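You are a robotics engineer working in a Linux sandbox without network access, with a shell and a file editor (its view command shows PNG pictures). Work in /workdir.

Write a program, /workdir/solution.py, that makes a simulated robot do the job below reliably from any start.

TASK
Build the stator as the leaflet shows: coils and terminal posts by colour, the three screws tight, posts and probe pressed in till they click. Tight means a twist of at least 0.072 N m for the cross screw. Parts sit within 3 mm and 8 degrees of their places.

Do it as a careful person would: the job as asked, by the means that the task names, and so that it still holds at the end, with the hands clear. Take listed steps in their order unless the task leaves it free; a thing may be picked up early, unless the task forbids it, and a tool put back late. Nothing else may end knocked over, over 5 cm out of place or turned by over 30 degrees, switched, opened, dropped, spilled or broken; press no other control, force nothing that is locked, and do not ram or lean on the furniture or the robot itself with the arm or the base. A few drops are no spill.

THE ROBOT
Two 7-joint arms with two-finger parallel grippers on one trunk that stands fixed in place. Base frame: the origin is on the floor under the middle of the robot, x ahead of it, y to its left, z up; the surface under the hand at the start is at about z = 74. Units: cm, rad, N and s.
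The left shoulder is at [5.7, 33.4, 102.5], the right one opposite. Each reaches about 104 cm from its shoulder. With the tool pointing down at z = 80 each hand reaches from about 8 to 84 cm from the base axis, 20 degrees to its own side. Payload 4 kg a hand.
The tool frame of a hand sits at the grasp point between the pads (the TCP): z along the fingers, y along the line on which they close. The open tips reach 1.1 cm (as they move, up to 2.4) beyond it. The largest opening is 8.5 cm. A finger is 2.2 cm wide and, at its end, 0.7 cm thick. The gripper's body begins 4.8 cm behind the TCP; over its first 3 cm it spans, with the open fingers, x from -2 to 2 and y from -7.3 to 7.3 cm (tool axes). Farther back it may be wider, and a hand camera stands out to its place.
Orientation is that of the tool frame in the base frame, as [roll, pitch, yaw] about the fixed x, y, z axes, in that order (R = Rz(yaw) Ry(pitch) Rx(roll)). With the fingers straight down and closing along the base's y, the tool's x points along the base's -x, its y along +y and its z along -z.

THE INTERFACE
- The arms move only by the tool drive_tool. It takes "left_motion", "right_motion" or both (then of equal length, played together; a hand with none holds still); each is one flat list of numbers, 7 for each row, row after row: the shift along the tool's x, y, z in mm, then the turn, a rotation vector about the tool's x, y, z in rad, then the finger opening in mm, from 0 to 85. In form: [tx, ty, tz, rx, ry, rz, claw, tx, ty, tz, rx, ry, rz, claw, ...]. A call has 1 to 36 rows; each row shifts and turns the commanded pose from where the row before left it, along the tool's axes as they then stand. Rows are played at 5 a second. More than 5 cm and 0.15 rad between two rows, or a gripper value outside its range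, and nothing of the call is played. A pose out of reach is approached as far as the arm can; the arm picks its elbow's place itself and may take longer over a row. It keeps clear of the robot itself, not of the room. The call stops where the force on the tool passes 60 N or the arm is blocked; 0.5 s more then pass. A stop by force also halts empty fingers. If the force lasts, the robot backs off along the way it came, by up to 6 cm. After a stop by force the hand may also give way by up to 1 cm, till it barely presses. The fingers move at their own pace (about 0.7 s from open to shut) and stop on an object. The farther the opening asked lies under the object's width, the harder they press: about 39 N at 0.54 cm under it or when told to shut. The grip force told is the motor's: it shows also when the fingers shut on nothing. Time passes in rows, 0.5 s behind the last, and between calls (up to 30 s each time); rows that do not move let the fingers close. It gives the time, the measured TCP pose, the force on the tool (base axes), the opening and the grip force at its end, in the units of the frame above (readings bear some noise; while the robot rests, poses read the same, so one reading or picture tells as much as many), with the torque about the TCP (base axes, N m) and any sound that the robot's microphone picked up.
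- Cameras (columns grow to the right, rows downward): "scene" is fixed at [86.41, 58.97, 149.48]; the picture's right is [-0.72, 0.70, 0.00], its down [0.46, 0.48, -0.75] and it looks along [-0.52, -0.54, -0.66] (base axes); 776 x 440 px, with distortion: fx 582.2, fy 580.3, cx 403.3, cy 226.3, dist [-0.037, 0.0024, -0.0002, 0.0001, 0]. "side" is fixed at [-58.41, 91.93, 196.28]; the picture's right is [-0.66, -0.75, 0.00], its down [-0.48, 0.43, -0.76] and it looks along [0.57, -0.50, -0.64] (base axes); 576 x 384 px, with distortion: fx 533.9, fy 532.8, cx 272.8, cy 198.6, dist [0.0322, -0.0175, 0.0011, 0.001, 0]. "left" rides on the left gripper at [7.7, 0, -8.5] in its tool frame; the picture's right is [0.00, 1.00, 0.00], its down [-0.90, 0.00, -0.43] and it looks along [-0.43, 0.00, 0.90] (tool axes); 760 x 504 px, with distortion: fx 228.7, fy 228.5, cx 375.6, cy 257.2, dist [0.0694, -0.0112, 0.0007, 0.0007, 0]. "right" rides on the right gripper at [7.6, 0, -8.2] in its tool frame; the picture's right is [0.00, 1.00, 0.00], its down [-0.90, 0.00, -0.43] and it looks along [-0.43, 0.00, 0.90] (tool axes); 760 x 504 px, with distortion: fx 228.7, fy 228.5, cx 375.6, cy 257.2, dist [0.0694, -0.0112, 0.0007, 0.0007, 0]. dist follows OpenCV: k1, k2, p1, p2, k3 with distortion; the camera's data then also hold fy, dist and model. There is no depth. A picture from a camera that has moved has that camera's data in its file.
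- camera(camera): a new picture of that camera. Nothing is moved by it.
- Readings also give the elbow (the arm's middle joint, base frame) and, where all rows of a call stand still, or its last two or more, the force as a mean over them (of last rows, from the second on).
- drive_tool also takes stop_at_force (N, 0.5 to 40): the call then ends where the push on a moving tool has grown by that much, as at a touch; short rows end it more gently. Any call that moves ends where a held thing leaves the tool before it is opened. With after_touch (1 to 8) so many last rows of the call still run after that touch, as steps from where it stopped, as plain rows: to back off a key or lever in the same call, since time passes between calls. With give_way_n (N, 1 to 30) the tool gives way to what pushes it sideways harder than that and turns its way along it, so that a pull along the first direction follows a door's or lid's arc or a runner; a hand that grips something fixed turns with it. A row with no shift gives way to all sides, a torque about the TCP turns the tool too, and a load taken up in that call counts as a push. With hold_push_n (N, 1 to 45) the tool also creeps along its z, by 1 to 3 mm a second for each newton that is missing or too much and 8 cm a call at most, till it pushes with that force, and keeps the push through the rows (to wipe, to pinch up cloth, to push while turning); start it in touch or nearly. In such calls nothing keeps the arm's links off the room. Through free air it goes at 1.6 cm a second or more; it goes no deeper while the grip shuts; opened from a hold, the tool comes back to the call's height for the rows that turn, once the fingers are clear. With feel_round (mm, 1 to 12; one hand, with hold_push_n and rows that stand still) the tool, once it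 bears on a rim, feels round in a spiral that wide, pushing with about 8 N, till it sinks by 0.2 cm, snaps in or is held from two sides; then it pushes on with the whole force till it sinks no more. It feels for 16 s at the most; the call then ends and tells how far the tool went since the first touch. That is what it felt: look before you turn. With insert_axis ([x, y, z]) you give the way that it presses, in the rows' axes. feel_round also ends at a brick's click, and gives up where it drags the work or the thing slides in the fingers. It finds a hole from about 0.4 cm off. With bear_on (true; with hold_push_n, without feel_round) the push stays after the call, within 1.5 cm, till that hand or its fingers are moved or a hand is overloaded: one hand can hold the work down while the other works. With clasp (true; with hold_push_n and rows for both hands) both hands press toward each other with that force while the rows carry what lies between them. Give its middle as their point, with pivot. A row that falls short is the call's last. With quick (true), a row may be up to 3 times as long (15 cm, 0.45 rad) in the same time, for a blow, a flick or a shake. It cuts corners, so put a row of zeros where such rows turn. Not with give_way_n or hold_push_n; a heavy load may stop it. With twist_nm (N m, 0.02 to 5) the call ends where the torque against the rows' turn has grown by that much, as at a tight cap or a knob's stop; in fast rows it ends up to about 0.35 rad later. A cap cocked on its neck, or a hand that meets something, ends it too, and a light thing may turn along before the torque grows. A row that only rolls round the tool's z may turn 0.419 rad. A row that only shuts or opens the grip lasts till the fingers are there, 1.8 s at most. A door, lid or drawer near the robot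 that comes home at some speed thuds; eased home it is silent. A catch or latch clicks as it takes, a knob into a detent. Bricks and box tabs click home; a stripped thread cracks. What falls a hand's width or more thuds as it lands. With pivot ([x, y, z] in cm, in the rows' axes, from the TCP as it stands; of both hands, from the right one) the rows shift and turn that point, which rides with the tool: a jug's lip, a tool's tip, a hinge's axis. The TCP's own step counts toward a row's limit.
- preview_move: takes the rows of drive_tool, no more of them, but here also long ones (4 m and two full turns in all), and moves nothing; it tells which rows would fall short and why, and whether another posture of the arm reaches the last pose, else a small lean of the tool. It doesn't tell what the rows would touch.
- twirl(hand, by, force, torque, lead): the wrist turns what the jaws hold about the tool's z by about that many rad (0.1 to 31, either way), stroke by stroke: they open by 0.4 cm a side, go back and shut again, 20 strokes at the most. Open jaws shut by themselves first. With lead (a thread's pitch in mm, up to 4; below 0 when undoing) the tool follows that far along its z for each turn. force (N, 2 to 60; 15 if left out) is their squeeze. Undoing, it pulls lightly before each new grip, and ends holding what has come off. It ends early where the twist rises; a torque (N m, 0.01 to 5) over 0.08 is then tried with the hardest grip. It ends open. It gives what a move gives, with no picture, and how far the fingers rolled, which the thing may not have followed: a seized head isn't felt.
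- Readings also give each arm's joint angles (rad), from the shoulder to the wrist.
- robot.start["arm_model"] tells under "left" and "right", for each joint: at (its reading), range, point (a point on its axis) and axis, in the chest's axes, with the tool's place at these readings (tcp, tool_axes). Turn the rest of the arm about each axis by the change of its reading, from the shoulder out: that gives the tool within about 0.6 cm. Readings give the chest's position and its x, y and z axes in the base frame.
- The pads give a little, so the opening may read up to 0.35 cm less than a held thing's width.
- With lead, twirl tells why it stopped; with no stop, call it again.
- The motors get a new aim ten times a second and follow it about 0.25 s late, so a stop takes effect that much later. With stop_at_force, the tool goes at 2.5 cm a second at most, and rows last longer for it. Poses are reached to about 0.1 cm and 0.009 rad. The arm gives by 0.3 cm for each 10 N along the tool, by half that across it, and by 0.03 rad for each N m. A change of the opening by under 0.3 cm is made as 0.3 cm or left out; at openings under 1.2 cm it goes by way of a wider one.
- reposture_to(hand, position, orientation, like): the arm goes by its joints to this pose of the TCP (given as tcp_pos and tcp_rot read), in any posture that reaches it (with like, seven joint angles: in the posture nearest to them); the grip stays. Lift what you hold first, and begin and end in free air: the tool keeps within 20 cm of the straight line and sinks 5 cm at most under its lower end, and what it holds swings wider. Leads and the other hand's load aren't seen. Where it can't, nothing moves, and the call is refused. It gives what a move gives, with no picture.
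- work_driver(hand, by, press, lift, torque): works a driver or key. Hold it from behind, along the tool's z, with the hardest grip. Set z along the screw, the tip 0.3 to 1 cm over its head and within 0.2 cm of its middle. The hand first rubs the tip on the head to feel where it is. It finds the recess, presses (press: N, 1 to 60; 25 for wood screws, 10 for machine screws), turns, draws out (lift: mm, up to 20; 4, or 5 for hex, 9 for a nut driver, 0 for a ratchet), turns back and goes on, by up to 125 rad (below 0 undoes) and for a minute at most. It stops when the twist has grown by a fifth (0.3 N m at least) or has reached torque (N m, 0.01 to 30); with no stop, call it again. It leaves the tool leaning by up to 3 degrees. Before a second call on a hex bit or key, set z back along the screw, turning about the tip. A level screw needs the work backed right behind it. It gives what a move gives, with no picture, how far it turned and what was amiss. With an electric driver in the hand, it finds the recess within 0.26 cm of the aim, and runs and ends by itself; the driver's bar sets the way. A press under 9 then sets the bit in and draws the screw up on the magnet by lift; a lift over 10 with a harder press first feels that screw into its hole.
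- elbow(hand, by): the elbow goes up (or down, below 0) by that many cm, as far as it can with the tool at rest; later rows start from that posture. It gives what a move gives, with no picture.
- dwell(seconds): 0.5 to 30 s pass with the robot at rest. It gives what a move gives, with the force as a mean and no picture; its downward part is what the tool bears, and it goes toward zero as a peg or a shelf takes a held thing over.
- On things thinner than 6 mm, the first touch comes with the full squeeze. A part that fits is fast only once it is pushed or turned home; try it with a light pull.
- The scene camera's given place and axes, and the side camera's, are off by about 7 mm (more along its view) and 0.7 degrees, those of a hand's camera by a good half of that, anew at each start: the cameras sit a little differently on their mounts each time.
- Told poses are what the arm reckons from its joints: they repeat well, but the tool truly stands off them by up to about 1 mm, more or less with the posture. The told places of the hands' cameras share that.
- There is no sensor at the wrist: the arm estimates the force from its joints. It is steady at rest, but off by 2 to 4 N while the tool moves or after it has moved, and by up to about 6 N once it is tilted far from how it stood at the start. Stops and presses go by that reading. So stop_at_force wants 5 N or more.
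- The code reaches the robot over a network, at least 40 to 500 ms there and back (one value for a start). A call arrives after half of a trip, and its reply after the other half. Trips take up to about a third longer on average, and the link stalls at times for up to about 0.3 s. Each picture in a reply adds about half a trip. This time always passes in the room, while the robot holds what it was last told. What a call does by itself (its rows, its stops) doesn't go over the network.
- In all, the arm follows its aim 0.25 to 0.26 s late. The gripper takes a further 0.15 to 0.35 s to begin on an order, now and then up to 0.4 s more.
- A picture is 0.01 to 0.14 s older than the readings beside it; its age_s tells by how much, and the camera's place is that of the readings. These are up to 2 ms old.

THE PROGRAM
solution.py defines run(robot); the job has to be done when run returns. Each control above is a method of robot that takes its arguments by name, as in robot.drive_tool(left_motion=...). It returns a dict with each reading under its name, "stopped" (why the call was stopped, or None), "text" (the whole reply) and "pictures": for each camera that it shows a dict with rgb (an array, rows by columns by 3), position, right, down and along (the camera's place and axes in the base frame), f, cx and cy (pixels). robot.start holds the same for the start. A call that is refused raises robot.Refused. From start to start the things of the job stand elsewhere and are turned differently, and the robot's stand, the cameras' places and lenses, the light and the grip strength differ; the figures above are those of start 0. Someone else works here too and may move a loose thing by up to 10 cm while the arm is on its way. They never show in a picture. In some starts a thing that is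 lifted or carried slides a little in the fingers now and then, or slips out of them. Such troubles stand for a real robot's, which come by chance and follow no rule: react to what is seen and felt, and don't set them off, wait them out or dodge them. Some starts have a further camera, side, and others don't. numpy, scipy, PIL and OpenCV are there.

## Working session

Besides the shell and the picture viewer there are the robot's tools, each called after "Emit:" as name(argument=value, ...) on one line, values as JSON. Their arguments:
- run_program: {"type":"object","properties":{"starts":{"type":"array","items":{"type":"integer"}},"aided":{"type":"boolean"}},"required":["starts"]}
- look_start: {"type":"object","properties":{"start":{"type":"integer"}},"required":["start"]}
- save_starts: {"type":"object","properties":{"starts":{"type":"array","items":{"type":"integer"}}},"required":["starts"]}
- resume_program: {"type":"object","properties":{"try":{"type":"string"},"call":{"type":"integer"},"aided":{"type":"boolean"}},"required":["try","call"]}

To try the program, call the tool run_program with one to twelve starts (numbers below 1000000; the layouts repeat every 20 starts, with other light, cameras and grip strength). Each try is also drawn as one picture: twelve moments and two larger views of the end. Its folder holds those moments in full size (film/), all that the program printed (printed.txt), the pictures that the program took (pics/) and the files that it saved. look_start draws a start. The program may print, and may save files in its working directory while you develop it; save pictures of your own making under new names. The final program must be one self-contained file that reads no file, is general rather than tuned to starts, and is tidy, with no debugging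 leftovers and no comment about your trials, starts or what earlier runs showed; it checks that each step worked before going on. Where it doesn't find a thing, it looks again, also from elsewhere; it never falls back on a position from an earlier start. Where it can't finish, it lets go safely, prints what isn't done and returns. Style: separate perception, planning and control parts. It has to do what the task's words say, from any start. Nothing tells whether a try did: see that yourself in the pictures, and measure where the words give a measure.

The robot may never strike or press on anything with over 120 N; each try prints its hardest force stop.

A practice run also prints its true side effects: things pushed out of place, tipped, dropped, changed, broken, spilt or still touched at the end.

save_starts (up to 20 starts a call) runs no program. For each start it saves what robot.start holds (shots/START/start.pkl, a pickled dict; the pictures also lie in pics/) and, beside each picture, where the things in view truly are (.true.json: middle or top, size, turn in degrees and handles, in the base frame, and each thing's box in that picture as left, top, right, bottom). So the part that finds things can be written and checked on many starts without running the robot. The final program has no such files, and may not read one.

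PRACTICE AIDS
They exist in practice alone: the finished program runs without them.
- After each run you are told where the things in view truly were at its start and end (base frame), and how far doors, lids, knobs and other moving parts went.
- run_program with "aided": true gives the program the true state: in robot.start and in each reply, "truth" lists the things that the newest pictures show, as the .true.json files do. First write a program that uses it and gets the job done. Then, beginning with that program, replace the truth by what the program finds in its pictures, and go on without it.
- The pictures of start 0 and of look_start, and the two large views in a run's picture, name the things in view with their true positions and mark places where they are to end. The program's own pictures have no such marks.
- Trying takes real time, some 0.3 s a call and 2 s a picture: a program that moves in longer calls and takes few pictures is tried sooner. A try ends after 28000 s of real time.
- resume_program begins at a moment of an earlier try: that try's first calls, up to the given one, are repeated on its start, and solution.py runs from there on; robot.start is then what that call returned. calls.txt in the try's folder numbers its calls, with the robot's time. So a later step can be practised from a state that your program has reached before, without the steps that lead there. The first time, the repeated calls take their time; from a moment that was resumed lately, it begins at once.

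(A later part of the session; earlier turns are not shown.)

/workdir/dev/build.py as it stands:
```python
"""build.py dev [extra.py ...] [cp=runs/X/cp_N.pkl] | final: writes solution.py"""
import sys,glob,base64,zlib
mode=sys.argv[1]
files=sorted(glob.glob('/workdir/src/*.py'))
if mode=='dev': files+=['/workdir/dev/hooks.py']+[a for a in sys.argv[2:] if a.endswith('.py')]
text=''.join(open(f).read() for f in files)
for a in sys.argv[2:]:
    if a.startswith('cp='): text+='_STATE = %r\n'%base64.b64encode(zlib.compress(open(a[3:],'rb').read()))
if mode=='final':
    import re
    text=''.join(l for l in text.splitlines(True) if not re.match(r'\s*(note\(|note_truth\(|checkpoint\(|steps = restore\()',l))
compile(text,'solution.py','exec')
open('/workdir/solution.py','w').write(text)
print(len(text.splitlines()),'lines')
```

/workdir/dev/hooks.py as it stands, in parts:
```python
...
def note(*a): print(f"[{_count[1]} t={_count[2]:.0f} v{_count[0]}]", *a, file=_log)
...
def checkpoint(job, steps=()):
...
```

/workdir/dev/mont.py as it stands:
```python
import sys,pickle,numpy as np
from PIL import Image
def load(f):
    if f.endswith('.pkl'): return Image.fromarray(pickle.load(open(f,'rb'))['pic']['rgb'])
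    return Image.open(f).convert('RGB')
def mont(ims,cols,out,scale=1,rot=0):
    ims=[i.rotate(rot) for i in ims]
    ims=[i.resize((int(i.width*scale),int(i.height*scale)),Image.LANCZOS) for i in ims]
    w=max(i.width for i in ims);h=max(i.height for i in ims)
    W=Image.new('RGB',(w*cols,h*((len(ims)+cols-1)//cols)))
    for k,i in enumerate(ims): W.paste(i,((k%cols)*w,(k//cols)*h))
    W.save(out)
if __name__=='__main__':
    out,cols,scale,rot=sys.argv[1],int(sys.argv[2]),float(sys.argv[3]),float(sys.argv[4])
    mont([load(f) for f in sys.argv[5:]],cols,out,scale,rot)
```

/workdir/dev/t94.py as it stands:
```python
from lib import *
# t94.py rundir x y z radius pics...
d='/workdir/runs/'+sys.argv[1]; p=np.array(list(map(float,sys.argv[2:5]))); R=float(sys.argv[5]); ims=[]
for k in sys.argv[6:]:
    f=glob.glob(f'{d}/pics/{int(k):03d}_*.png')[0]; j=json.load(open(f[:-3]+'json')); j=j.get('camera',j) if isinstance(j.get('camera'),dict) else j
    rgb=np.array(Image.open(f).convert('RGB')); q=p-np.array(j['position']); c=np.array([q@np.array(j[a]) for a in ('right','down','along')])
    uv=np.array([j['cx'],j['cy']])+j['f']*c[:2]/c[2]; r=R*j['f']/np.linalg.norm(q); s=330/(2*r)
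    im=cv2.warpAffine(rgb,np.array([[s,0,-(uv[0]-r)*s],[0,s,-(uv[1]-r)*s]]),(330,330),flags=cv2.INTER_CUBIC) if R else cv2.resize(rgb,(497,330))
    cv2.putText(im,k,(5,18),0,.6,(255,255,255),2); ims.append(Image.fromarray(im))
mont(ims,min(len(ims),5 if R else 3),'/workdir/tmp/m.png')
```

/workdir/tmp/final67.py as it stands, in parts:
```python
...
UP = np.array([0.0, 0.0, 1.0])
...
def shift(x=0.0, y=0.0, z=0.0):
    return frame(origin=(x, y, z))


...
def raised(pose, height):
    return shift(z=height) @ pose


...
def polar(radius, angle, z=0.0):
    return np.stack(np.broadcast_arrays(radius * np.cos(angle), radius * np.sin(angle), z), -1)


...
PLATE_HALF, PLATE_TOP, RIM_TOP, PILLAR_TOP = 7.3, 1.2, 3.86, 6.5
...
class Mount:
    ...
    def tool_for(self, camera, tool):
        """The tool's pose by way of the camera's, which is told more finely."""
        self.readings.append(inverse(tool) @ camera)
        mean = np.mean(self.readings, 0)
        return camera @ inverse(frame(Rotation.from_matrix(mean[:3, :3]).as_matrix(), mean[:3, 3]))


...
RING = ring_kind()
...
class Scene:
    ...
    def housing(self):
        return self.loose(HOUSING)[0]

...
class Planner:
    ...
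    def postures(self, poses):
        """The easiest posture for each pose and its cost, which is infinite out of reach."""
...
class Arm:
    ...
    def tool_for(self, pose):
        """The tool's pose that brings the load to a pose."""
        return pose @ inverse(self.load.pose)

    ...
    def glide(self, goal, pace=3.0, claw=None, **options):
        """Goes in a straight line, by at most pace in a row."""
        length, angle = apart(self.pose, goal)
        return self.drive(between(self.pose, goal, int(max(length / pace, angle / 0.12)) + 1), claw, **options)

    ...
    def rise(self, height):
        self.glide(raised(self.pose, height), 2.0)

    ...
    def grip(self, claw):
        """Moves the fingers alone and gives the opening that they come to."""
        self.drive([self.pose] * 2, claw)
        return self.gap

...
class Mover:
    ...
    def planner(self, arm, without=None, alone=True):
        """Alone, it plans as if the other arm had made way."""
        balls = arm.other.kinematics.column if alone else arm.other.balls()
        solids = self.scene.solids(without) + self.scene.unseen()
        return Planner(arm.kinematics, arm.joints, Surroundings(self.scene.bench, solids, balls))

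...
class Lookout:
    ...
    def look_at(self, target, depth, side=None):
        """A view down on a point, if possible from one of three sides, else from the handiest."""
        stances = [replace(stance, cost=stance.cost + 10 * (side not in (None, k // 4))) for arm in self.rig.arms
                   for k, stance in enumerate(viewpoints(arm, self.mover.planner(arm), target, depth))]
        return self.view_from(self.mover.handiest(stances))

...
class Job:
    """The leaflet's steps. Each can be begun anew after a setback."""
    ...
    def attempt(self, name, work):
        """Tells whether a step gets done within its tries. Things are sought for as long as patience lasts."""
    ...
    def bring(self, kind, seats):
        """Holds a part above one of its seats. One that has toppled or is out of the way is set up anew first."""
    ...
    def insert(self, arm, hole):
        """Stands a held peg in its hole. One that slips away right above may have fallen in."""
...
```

View /workdir/runs/067_start120/film.png

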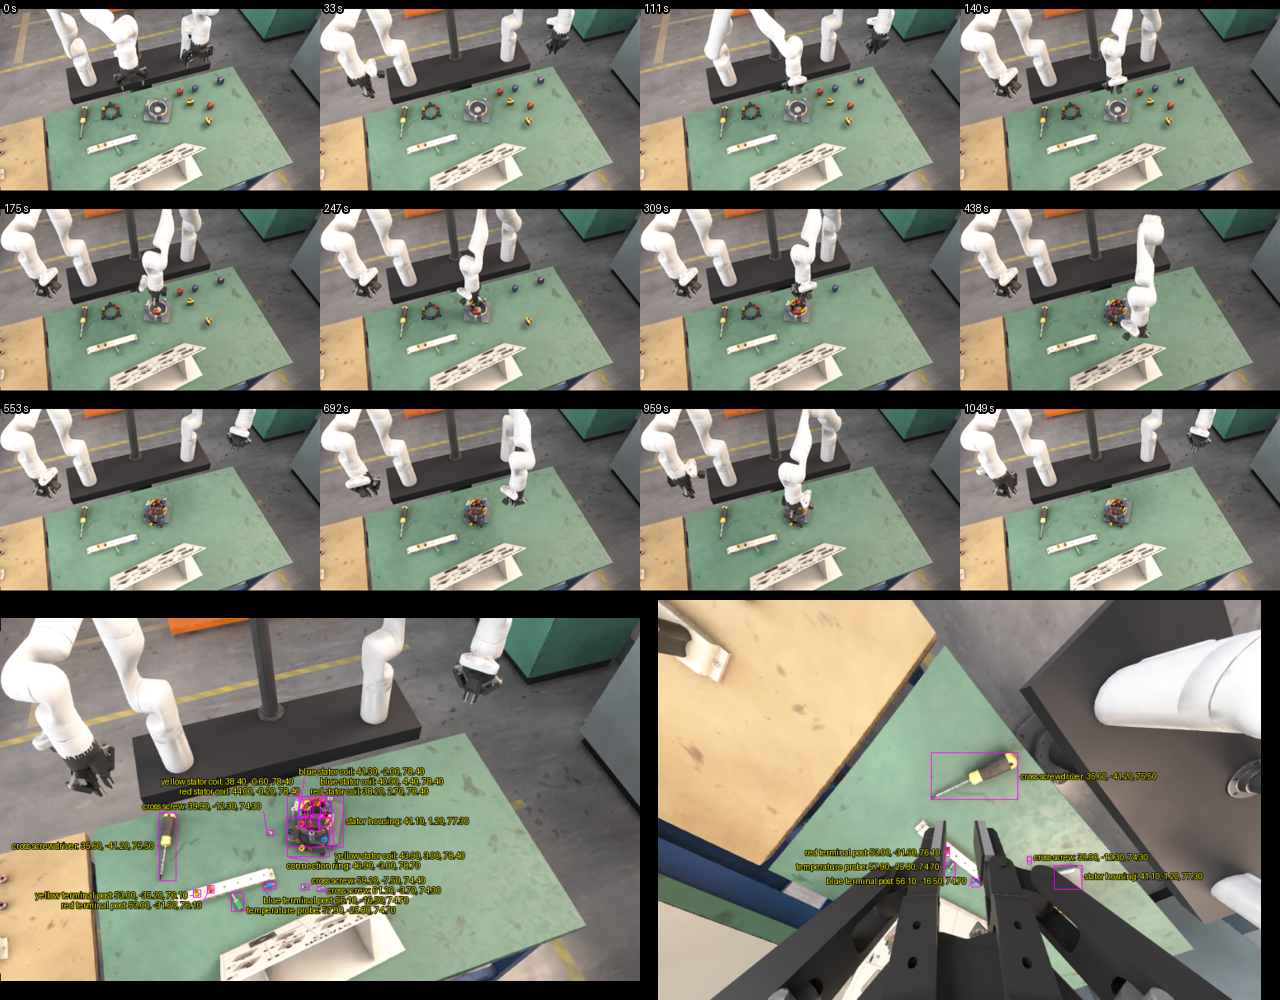

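```bash
cd /workdir/dev && python t94.py 067_start121 57.5 10.5 81 9 577 579 582 603 622 645 663 && cp ../tmp/m.png ../tmp/m121.png; python t94.py 067_start120 45 -2 78.5 11 194 197 209 212 214 216 218 221 223 225; sed -n 160,186p ../runs/067_start120/calls.txt | awk '{printf "%s:%s:%s ", $1,$2,substr($4,1,3)}'
```

```text
160:349.8:dri 161:351.1:dri 162:352.4:dri 163:353.8:dri 164:353.9:cam 165:355.8:dri 166:357.9:rep 167:358.0:cam 168:359.3:dri 169:362.7:dri 170:363.5:dri 171:364.3:dri 172:365.8:dri 173:366.8:dri 174:371.5:rep 175:374.1:rep 176:375.8:dri 177:379.0:rep 178:379.1:cam 179:382.5:rep 180:382.6:cam 181:390.6:rep 182:390.8:cam 183:393.9:rep 184:394.0:cam 185:400.2:rep 186:400.3:cam 
```

View /workdir/tmp/m.png

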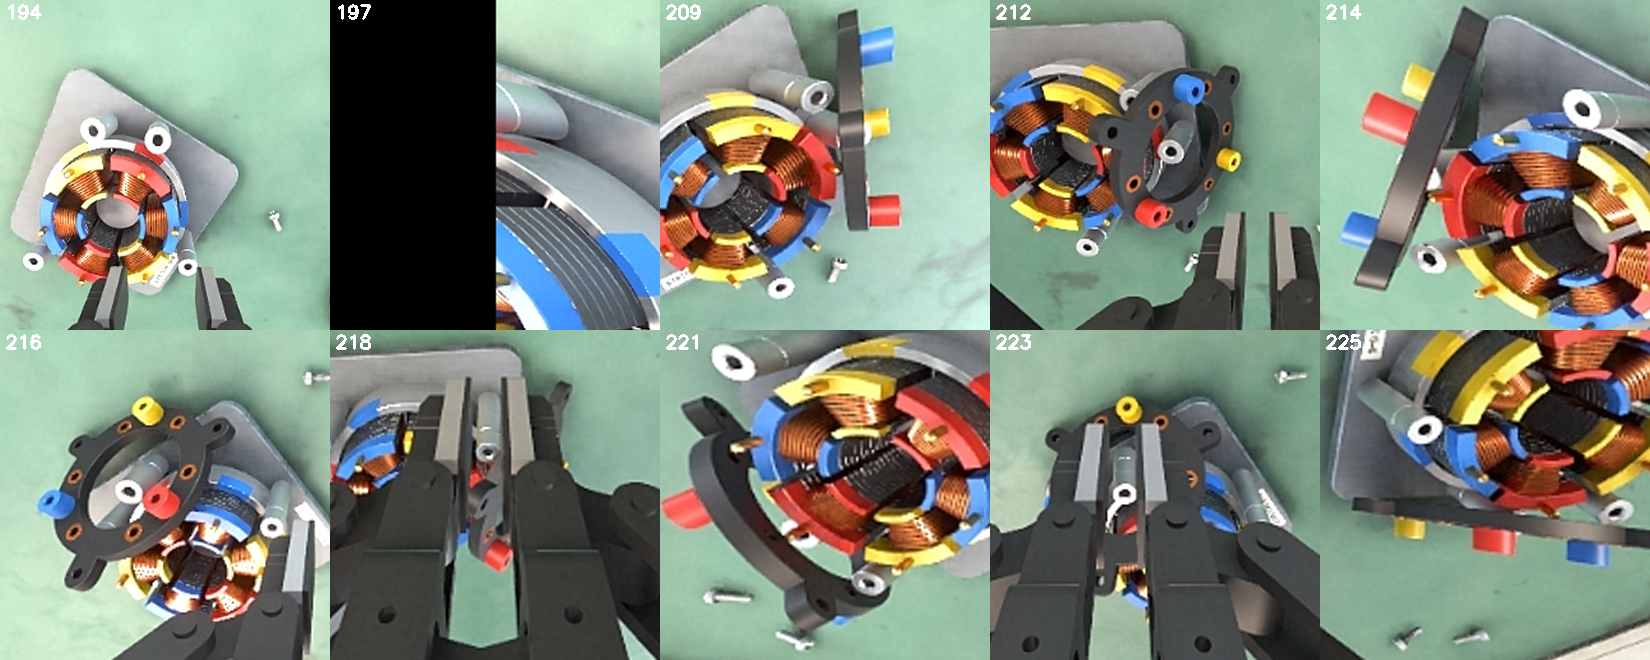

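View /workdir/tmp/m121.png

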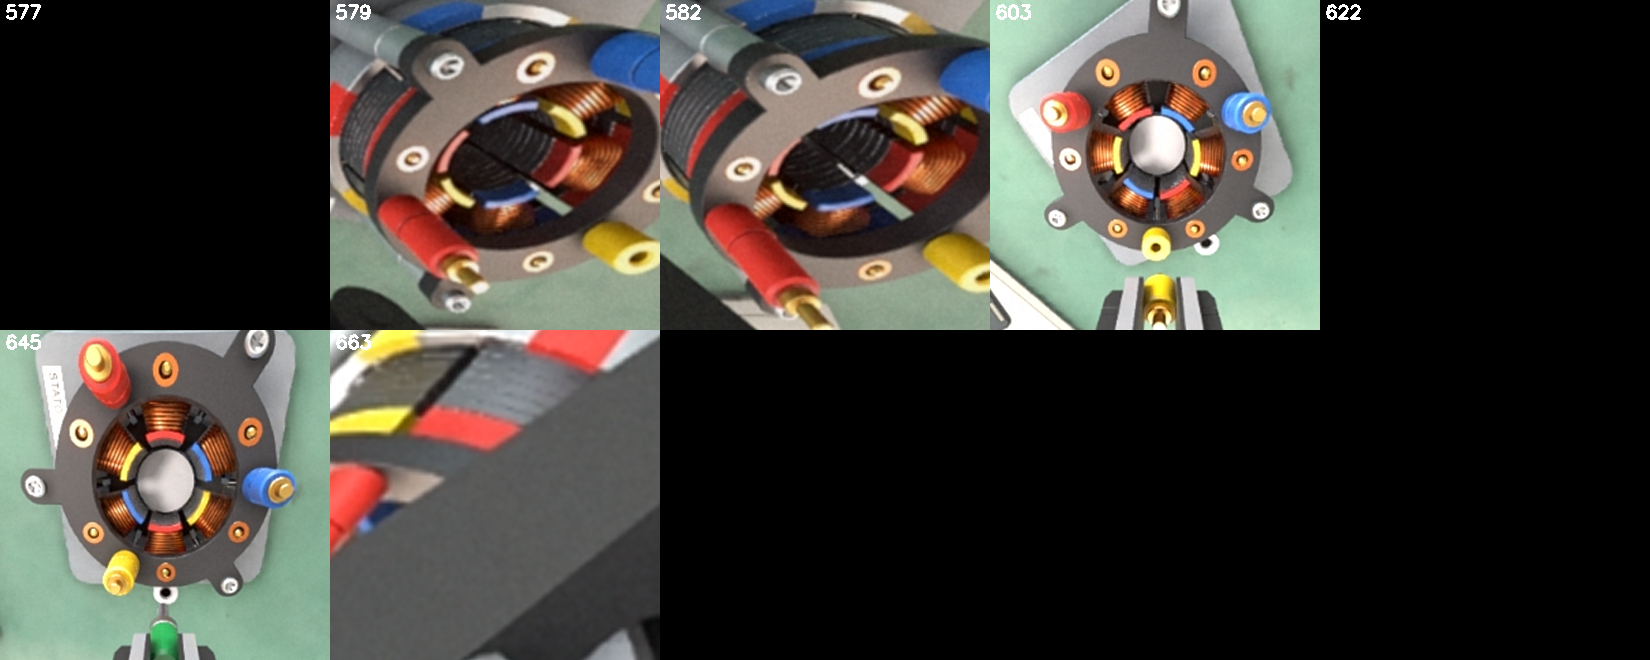

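```bash
cd /workdir; ls runs/067_start122/pics | grep png | sed 's/_.*//' | tr '\n' ' ' | cut -c1-520; echo; python - <<'E'
import glob,json,numpy as np
from PIL import Image
import sys; sys.path.insert(0,'dev')
from mont import mont
import cv2
fs=sorted(glob.glob('runs/067_start122/pics/*.png'))
fs=[f for f in fs if 100<int(f.split('/')[-1][:3])<420]
print(len(fs)); ims=[]
for f in fs[::max(1,len(fs)//30)][:32]:
    im=np.array(Image.open(f).convert('RGB'))[110:370,250:510]; im=cv2.resize(im,(200,200)); cv2.putText(im,f.split('/')[-1][:5],(3,14),0,.5,(255,255,255),2); ims.append(Image.fromarray(im))
mont(ims,8,'tmp/m.png')
E
grep -c . runs/067_start114/calls.txt; grep -v "drive_tool$\|reposture_to$\|camera$\|work_driver$" runs/067_start114/calls.txt | head
```

```text
000 000 000 000 009 012 017 019 023 026 030 033 042 045 047 059 062 064 068 078 088 092 1010 1026 103 112 115 123 132 135 146 149 152 161 163 169 174 180 182 186 188 192 198 204 209 212 216 219 223 227 232 238 243 245 250 255 258 261 264 268 274 279 282 291 297 302 307 313 316 318 329 334 345 348 351 372 382 392 395 403 405 408 419 428 433 444 451 454 462 468 472 495 514 525 528 531 553 570 592 609 635 638 654 656 666 673 675 680 706 708 716 730 732 741 750 753 769 775 781 783 817 819 822 833 835 837 840 863 880 88

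61
658
```

View /workdir/tmp/m.png

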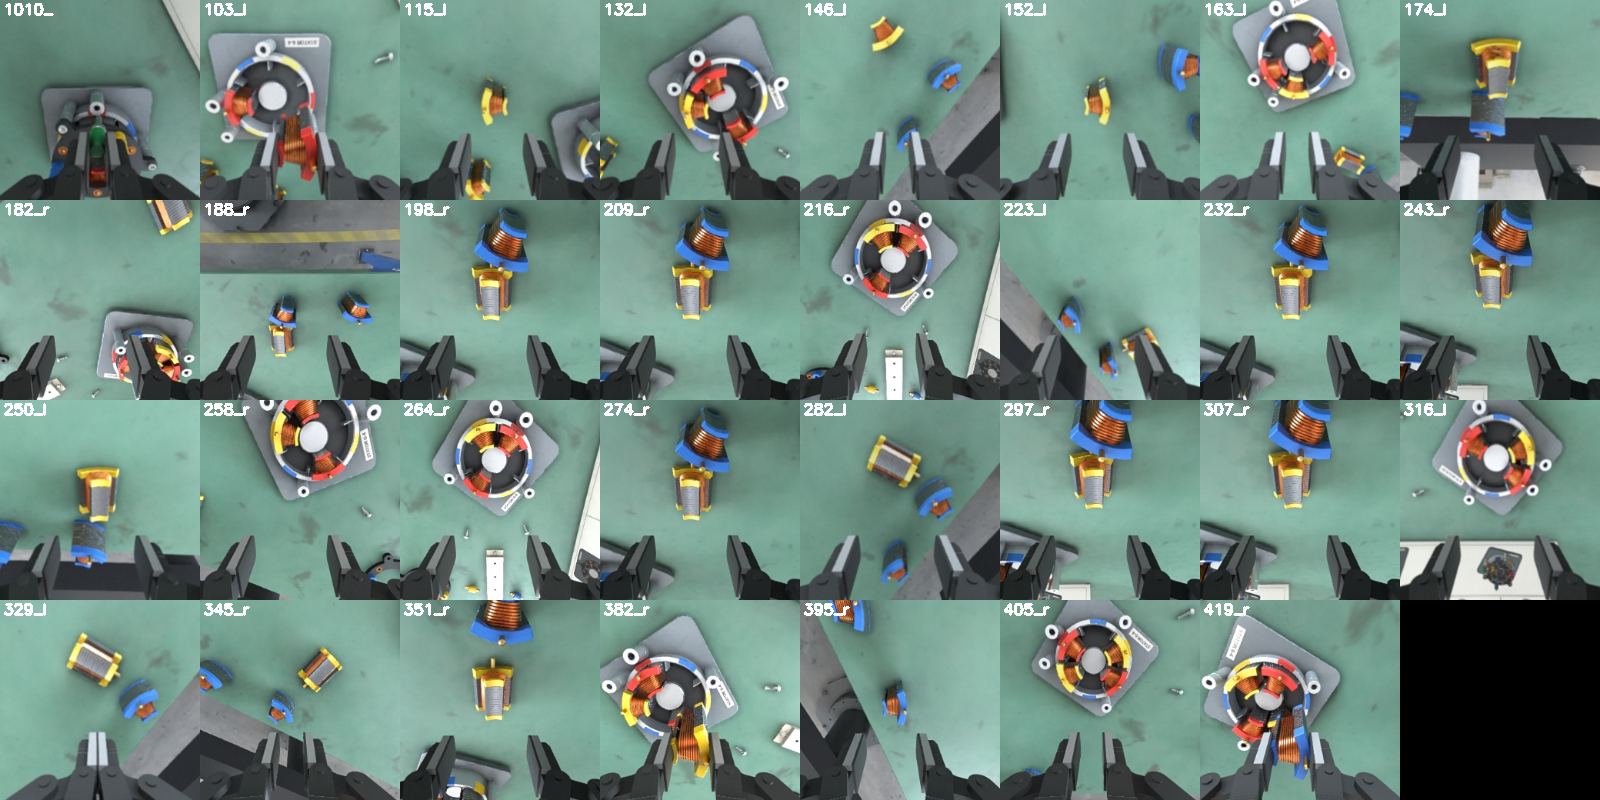

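```bash
cd /workdir && grep -n "def ring_outline" -A26 src/22_shapes.py; grep -n "def ring_pattern" -A14 src/22_shapes.py; grep -n "^RING_\|^EAR\|^SOCKET\|SOCKETS =" src/10_common.py; grep -n "^def in_fingers" -B1 -A16 src/24_scene.py; grep -n "^def in_seat" -A12 src/24_scene.py; grep -n "^def slanted_drivers" -A40 src/24_scene.py; grep -n "^def \|^class \|    def " src/20_views.py; grep -n "^def fit" -A8 src/20_views.py
```

```text
49:def ring_outline(eye):
50-    top = RING_TOP * UP
51-    walls = [arc("dark", top, RING_INNER, 30, 2 * np.pi, 0)]
52-    edges = []
53-    for angle in EARS:
54-        walls += [arc("dark", top, RING_OUTER, 5, angle + rad(a), angle + rad(a + 22)) for a in (16, 76)]
55-        walls.append(arc("dark", polar(EAR_CIRCLE, angle, RING_TOP), 0.8, 10, angle - 1.4, angle + 1.4))
56-    for colour, angle in SOCKETS.items():
57-        centre = polar(SOCKET_CIRCLE, angle, SOCKET_TOP)
58-        edges += [lit_top(arc(colour, centre, 0.755, 18), eye), arc("dark", centre, 0.267, 10)]
59-    for centre in polar(PIN_CIRCLE, np.arange(6) * np.pi / 3, RING_TOP + 0.02):
60-        edges.append(arc("copper", centre, 0.52, 12))
61-    return joined(edges + [silhouette(joined(walls), eye, RING_TOP)])
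62-
63-
64-def coil_outline(colour):
65-    """The coloured caps of yoke and shoe; towards the winding only their tops stand out."""
66-    caps, tops = [], []
67-    for open_side, wound_side, top, depth, half, count in ((COIL_OUTER, 3.89, COIL_TOP, 0.85, rad(26.6), 14),
68-                                                           (COIL_INNER, 2.35, 4.95, 0.65, -rad(24.5), 8)):
69-        ends = [line(colour, polar(wound_side, -half, top), polar(open_side, -half, top), 6),
70-                line(colour, polar(open_side, half, top), polar(wound_side, half, top), 6)]
71-        caps.append((joined([arc(colour, top * UP, open_side, count, -half, half)] + ends), depth))
72-        tops.append(arc(colour, top * UP, wound_side, count, half, -half))
73-    return lambda eye: joined([lit_top(joined(tops), eye)] + [silhouette(cap, eye, depth) for cap, depth in caps])
74-
75-
204:def ring_pattern():
205-    marks = [(colour, around(polar(SOCKET_CIRCLE, angle, SOCKET_TOP), 0.5)) for colour, angle in SOCKETS.items()]
206-    marks += [("dark", polar(PIN_CIRCLE, rad([30, 150, 270]), RING_TOP)),
207-              ("dark", polar(5.6, EARS, RING_TOP)),
208-              ("copper", around(circle(PIN_CIRCLE, 6, RING_TOP), 0.38))]
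209-    return Pattern("blue", polar(SOCKET_CIRCLE, SOCKETS["blue"], SOCKET_TOP)[None], marks, 72)
210-
211-
212-def coil_pattern(colour):
213-    fan = rad(np.linspace(-22, 22, 5))
214-    beside = np.r_[polar(4.3, rad([-38, 38]), COIL_TOP), polar(2.2, rad([-50, 50]), 4.95),
215-                   polar(5.6, fan[::2], COIL_TOP), polar(1.0, fan[2:3], 4.95)]
216-    marks = [(colour, polar(4.26, fan[:2], COIL_TOP)), (colour, polar(4.26, fan[3:], COIL_TOP)),
217-             (colour, polar(2.2, fan, 4.95)), ("not " + colour, beside),
218-             ("copper", polar(3.1, fan[1:4], 4.7)), ("not bench", polar(3.3, 0, np.array([1.0, 2.5, 4.0])))]
186:EARS, EAR_CIRCLE = rad([35, 145, 270]), 6.1
187:SOCKETS = {"blue": rad(90), "red": rad(210), "yellow": rad(330)}
188:SOCKET_CIRCLE, SOCKET_TOP = 4.4, 1.87
190:RING_INNER, RING_OUTER, RING_TOP = 3.51, 5.21, 0.8
209-
210:def in_fingers(view, kind, pose):
211-    """Fits a held part, given and found in the tool frame. It may have slid or tipped between the pads."""
212-    grip, pose = view.tool @ shift(z=fingertip(view.gap) - 0.5), view.tool @ pose
213-    found = fit([view], kind.outline, pose, [0.12, 0.05, 0.05, 0.01, 0.02, 0.01], (3, 2, 1.5), grip)
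214-    if found.share < 0.75:
215-        slides = ((0, 0, 0), (0.4, 0, 0), (-0.4, 0, 0), (0, 0.5, 0), (0, 1.0, 0), (0, 0, 0.15), (0, 0, -0.15))
216-        slid = best_of(fit([view], kind.outline, grip @ shift(x, 0, z) @ turn(y=tip) @ inverse(grip) @ pose,
217-                           [0.3, 0.04, 0.3, 0.015, 0.1, 0.015], (6, 4, 3, 2, 1.5), grip) for x, z, tip in slides)
218-        found = slid if slid.share > found.share + 0.12 else found
219-    return replace(found, pose=inverse(view.tool) @ found.pose)
220-
221-
222-def bit_in_view(view, pose):
223-    """Fits the held driver's end, seen against the bench. It tips about the place where the pads hold it."""
224-    grip = view.tool @ shift(z=fingertip(view.gap) - 1.2)
225-    firsts = [grip @ turn(x, y) @ inverse(grip) @ view.tool @ pose
226-              for x in np.linspace(-0.075, 0.075, 7) for y in np.linspace(-0.12, 0.12, 9)]
231:def in_seat(view, kind, seat):
232-    """Fits a part that was let go at its seat; it may have stuck higher up."""
233-    return best_of(fit([view], kind.outline, raised(seat, height), [0.1, 0.1, 0.3, 0.02, 0.02, 0.03],
234-                       pivot=shift(*apply(seat, kind.middle))) for height in (0, 0.8, 1.6))
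235-
236-
237-def gapes(view, mouth):
238-    """Whether a screw's hole shows black in the ring's ear, with no bright head over it."""
239-    grey = view.image.min(2)
240-    hole, head, ear = (view.sample(grey, view.project(mouth + spots))
241-                       for spots in (around([0 * UP, *circle(0.12, 4, 0)], 0.06), circle(0.33, 16, 0.45),
242-                                     circle(0.58, 16, 0)))
243-    usual = np.percentile(ear, 40)
188:def slanted_drivers(view):
189-    """Poses for the driver at all slants, with its collar and cap on two yellow patches that have dark between."""
190-    yellow = cv2.morphologyEx((view.material("yellow") * view.clear > 127).astype(np.uint8), cv2.MORPH_OPEN,
191-                              np.ones((7, 7)))
192-    collar, cap = (np.mean(section[:2]) for section in DRIVER.sections if section[3] == "yellow")
193-    for patches in itertools.permutations(cv2.connectedComponentsWithStats(yellow)[3][1:], 2):
194-        if view.shows("dark", np.linspace(*patches, 9)[3:6]).mean() > 0.7:
195-            first, last = unit(view.rays(patches))
196-            for slant in rad(np.arange(-70, 71, 7)):
197-                axis = np.cos(slant) * unit(last - first) + np.sin(slant) * unit(last + first)
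198-                depth = np.linalg.lstsq(np.c_[-first, last], (cap - collar) * axis, rcond=None)[0][0]
199-                yield along(axis, view.eye + depth * first - collar * axis)
200-
201-
202-def best_of(fits):
203-    return max(fits, key=lambda result: result.share)
204-
205-
206-def driver_in_air(views, pose):
207-    return fit(views, driver_outline, pose, [1, 1, 1, 0.1, 0.1, 0], (6, 4, 3, 2, 1.5), pose @ shift(z=14))
208-
209-
210-def in_fingers(view, kind, pose):
211-    """Fits a held part, given and found in the tool frame. It may have slid or tipped between the pads."""
212-    grip, pose = view.tool @ shift(z=fingertip(view.gap) - 0.5), view.tool @ pose
213-    found = fit([view], kind.outline, pose, [0.12, 0.05, 0.05, 0.01, 0.02, 0.01], (3, 2, 1.5), grip)
214-    if found.share < 0.75:
215-        slides = ((0, 0, 0), (0.4, 0, 0), (-0.4, 0, 0), (0, 0.5, 0), (0, 1.0, 0), (0, 0, 0.15), (0, 0, -0.15))
216-        slid = best_of(fit([view], kind.outline, grip @ shift(x, 0, z) @ turn(y=tip) @ inverse(grip) @ pose,
217-                           [0.3, 0.04, 0.3, 0.015, 0.1, 0.015], (6, 4, 3, 2, 1.5), grip) for x, z, tip in slides)
218-        found = slid if slid.share > found.share + 0.12 else found
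219-    return replace(found, pose=inverse(view.tool) @ found.pose)
220-
221-
222-def bit_in_view(view, pose):
223-    """Fits the held driver's end, seen against the bench. It tips about the place where the pads hold it."""
224-    grip = view.tool @ shift(z=fingertip(view.gap) - 1.2)
225-    firsts = [grip @ turn(x, y) @ inverse(grip) @ view.tool @ pose
226-              for x in np.linspace(-0.075, 0.075, 7) for y in np.linspace(-0.12, 0.12, 9)]
227-    found = best_of(fit([view], bit_outline, first, [0, 0, 0, 0.03, 0.03, 0], (4, 3, 2, 1.5), grip) for first in firsts)
228-    return replace(found, pose=inverse(view.tool) @ found.pose)
13:def ramp(values, zero, one):
17:def hand_solids(gap):
28:class Mount:
31:    def __init__(self):
34:    def tool_for(self, camera, tool):
41:class View:
44:    def __init__(self, picture, tool, gap, mount):
57:    def image(self):
63:    def camera(self):
67:    def eye(self):
70:    def pixels(self, local):
81:    def project(self, points):
84:    def rays(self, pixels):
92:    def on_plane(self, pixels, height):
96:    def behind(self, solids):
102:    def sees(self, points, slack=0.0):
108:    def clear(self):
114:    def covered(self, solids, stride, slack):
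120:    def against(self, solids):
129:    def material(self, name):
136:    def shows(self, name, pixels):
142:    def sample(self, image, pixels, method=cv2.INTER_LINEAR):
149:def greenness(image):
153:def brightened(rgb):
161:def material_maps(image):
165:    def hued(middle, half):
182:class Pattern:
190:    def size(self):
193:    def placed(self, pose):
198:def agreement(views, pattern, places, floor):
216:def climb(views, pattern, place, floor, stride=0.4):
232:def search(view, pattern, floor, allowed, most=1):
265:class Edges:
271:    def __getitem__(self, chosen):
274:    def moved(self, pose):
278:def joined(edges):
283:def arc(material, centre, radius, count, first=0.0, last=2 * np.pi):
289:def line(material, first, last, count):
295:def find_edges(view, pixels, normals, contrasts, reach):
311:def refine(sightings, spreads, reaches, first=0.0):
353:class Fit:
359:def fit(views, outline, pose, spreads, reaches=(5, 3, 2, 1.5), pivot=None):
359:def fit(views, outline, pose, spreads, reaches=(5, 3, 2, 1.5), pivot=None):
360-    """Moves a pose, along and about the pivot's axes, till its outline fits the views."""
361-    pivot = shift(*pose[:3, 3]) if pivot is None else pivot
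362-    rest = inverse(pivot) @ pose
363-    sightings = [(view, outline, lambda six, lead=inverse(view.camera) @ pivot: lead @ step(six) @ rest, True)
364-                 for view in views]
365-    six, share = refine(sightings, spreads, reaches)
366-    return Fit(pivot @ step(six) @ rest, share)
```

```bash
cd /workdir && cp -r src tmp/src_67; sed -n 60,146p src/20_views.py; sed -n 178,214p src/20_views.py; grep -n "def descents" -A16 src/30_planning.py; grep -n "def hand_room" -A10 src/30_planning.py; sed -n 8,24p src/24_scene.py; grep -n "^def around" -A4 src/22_shapes.py
```

```text
        return self.maps["image"]

    @property
    def camera(self):
        return self.told @ step(self.mount.error)

    @property
    def eye(self):
        return self.camera[:3, 3]

    def pixels(self, local):
        """Where points given in the camera's frame show; far off if they don't."""
        depth = np.maximum(local[..., 2], 1e-3)
        x, y = local[..., 0] / depth, local[..., 1] / depth
        k1, k2, p1, p2, k3 = self.distortion
        squared = np.minimum(x * x + y * y, 4.0)
        scale = 1 + squared * (k1 + squared * (k2 + squared * k3))
        bent = np.stack([x * scale + 2 * p1 * x * y + p2 * (squared + 2 * x * x),
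                         y * scale + 2 * p2 * x * y + p1 * (squared + 2 * y * y)], -1)
        return bent * self.focal + self.centre

    def project(self, points):
        return self.pixels(apply(inverse(self.camera), points))

    def rays(self, pixels):
        pixels = np.asarray(pixels, float)
        local = np.ones(pixels.shape[:-1] + (3,))
        local[..., :2] = (pixels - self.centre) / self.focal
        for _ in range(6):
            local[..., :2] += 0.85 * (pixels - self.pixels(local)) / self.focal
        return local @ self.camera[:3, :3].T

    def on_plane(self, pixels, height):
        rays = self.rays(pixels)
        return self.eye + rays * ((height - self.eye[2]) / np.minimum(rays[..., 2], -1e-3))[..., None]

    def behind(self, solids):
        """The same view, with more things in the way."""
        view = copy.copy(self)
        view.screens, view.mask = self.screens + list(solids), None
        return view

    def sees(self, points, slack=0.0):
        """Which points lie in the picture with nothing in front of them."""
        pixels = self.project(points)
        return ((pixels > 3) & (pixels < self.size - 4)).all(-1) & ~crosses(self.screens, self.eye, points, slack)

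    @property
    def clear(self):
        """Which pixels look past all that is in the way."""
        if self.mask is None:
            self.mask = 1 - self.covered(self.screens, 4, 0.08)
        return self.mask

    def covered(self, solids, stride, slack):
        """Which pixels show some solids."""
        pixels = np.stack(np.meshgrid(*(np.arange((stride - 1) / 2, n, stride) for n in self.size)), -1)
        hit = crosses(solids, self.eye, self.eye + 90 * self.rays(pixels), slack)
        return cv2.resize(hit.astype(np.uint8), tuple(self.size), interpolation=cv2.INTER_NEAREST)

    def against(self, solids):
        """The same view, with some solids passing for bench."""
        view, covered = self.behind(solids), self.covered(solids, 2, 0.1) > 0
        bench, steel = self.material("bench"), self.material("steel")
        view.mask = self.clear
        view.maps = {**self.maps, "bench": np.where(covered, 255, bench),
                     "steel": np.where(covered, np.minimum(steel, 110), steel)}
        return view

    def material(self, name):
        """How much each pixel looks like a material, from 0 to 255."""
        if name not in self.maps:
            self.maps.update({key: (255 * values).astype(np.uint8)
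                              for key, values in material_maps(self.image).items()})
        return self.maps[name]

    def shows(self, name, pixels):
        """How much some pixels look like a material, from 0 to 1; "not ..." is the opposite."""
        if name.startswith("not "):
            return 1 - self.shows(name[4:], pixels)
        return self.sample(self.material(name), pixels) / 255

    def sample(self, image, pixels, method=cv2.INTER_LINEAR):
        flat = np.clip(pixels, -10, 5000).astype(np.float32).reshape(-1, 2)
        padded = np.resize(flat, (-(-len(flat) // 256), 256, 2))
        values = cv2.remap(image, padded, None, method, borderMode=cv2.BORDER_REPLICATE)
        return values.reshape((-1,) + image.shape[2:])[:len(flat)].reshape(pixels.shape[:-1] + image.shape[2:])
            "steel": ramp(saturation, 0.3, 0.2) * ramp(green, 0.15, 0.08)}


@dataclass
class Pattern:
    """Groups of points on a part with the material that shows there; a search starts at the anchors."""
    anchor: str
    anchors: np.ndarray
    marks: list
    yaws: int = 36

    @property
    def size(self):
        return max(np.abs(points[:, :2]).max() for _, points in self.marks)

    def placed(self, pose):
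        """The marks of a part that has a pose."""
        return [(material, apply(pose, points)) for material, points in self.marks]


def agreement(views, pattern, places, floor):
    """How well a pattern fits at each place (x, y, yaw) on a floor, from 0 to 1."""
    cos, sin = np.cos(places[:, 2:]), np.sin(places[:, 2:])
    logs = []
    for material, points in pattern.marks:
        x, y, z = np.transpose(points)
        spots = np.stack(np.broadcast_arrays(
            places[:, :1] + cos * x - sin * y, places[:, 1:2] + sin * x + cos * y, floor + z), -1)
        seen = matched = 0
        for view in views:
            pixels = view.project(spots)
            clear = 1.0 * view.sample(view.clear, pixels) * ((pixels > 0) & (pixels < view.size)).all(-1)
            seen, matched = seen + clear, matched + clear * view.shows(material, pixels)
        values = (matched + 0.3 * np.maximum(1 - seen, 0)) / np.maximum(seen, 1)
        logs.append(np.log(0.04 + 0.96 * values.mean(1)))
    return np.exp(np.mean(logs, 0))

165:    def descents(self, tools, gaps, height):
166-        """Postures at a height above tool poses, and what it costs to go down from there."""
167-        room = np.array([self.hand_room(tool, gap)[0] for tool, gap in zip(tools, gaps)])
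168-        postures, costs = np.tile(self.joints, (len(tools), 1)), np.full(len(tools), np.inf)
169-        free = np.flatnonzero(room > 0.03)
170-        postures[free], costs[free] = self.stroke_costs([[raised(tools[k], height), tools[k]] for k in free])
171-        return postures, costs + 0.8 * ramp(room, 1.2, 0)
172-
173-    def way_is_clear(self, joints, tools, balls, margin):
174-        """Whether a way keeps its margin, or at least as much room as there is at its ends."""
175-        room = self.surroundings.clearance(np.concatenate(
176-            [place_balls(tools, balls), self.kinematics.links(joints)], 1))
177-        gone = [np.linalg.norm(tools[:, :3, 3] - end[:3, 3], axis=1) for end in tools[[0, -1]]]
178-        wanted = np.minimum(room[0] + 0.2 * gone[0], room[-1] + 0.2 * gone[1]) - 0.2
179-        return bool((room >= np.minimum(margin, wanted)).all())
180-
181-    def hop_is_clear(self, first, last, balls, margin):
128:    def hand_room(self, poses, gap):
129-        return self.surroundings.clearance(place_balls(poses, hand_balls(gap)))
130-
131-    def arm_is_clear(self, joints):
132-        return (self.surroundings.clearance(self.kinematics.links(joints)) > 2) & (np.abs(joints[:, 2]) < 1.6)
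133-
134-    def postures(self, poses):
135-        """The easiest posture for each pose and its cost, which is infinite out of reach."""
136-        arm = self.kinematics
137-        best, costs = np.tile(self.joints, (len(poses), 1)), np.full(len(poses), np.inf)
138-        near = [k for k, pose in enumerate(poses)
    Toppled holds its other looks, for when it has fallen over.
    """
    name: str
    count: int
    pattern: Pattern
    outline: object
    solids: list
    balls: np.ndarray = None
    middle: tuple = (0, 0, 0)
    rest: np.ndarray = None
    peg: Peg = None
    toppled: tuple = ()

    @property
    def is_small(self):
        return self.peg is not None and self.peg is not DRIVER

191:def around(centres, radius, count=4):
192-    return (np.reshape(centres, (-1, 1, 3)) + circle(radius, count, 0)).reshape(-1, 3)
193-
194-
195-def housing_pattern():
```

```bash
cd /workdir && cat > dev/exp/e27.py <<'E'

_steps = Job.steps
def run(robot):
    job = Job(robot); sc, h, lk, mv = job.scene, job.handler, job.lookout, job.mover
    steps = job.steps()
    for _ in range(4):
        job.attempt(*steps.pop(0)); checkpoint(job, steps)
    rng = np.random.default_rng(int(abs(robot.start["pictures"]["left"]["f"] * 1000)))
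    seat = shift(z=PILLAR_TOP)
    plan = job.bring(RING, [seat]); arm = plan.arm
    for _ in range(30):
        goal = shift(*polar(rng.uniform(2.5, 8.5), rng.uniform(0, 6.3), rng.uniform(2.5, 5))) @ arm.tool_for(sc.housing.pose @ seat)
        if np.isfinite(mv.planner(arm).postures([goal])[1][0]): break
    arm.glide(raised(goal, arm.pose[2, 3] - goal[2, 3])); arm.glide(goal)
    thing = arm.held; arm.load = None
    arm.grip(arm.gap + 2.5); arm.rise(8)
    note("TEST DROP ring", thing.middle - sc.housing.middle)
    checkpoint(job, steps)
    for side in range(3): lk.look_at(sc.housing.middle + 3 * UP + .5 * (thing.middle - sc.housing.middle) * [1, 1, 0], 16, side)
    checkpoint(job, steps)
E
python dev/build.py dev dev/exp/e27.py
```

```text
3298 lines
```

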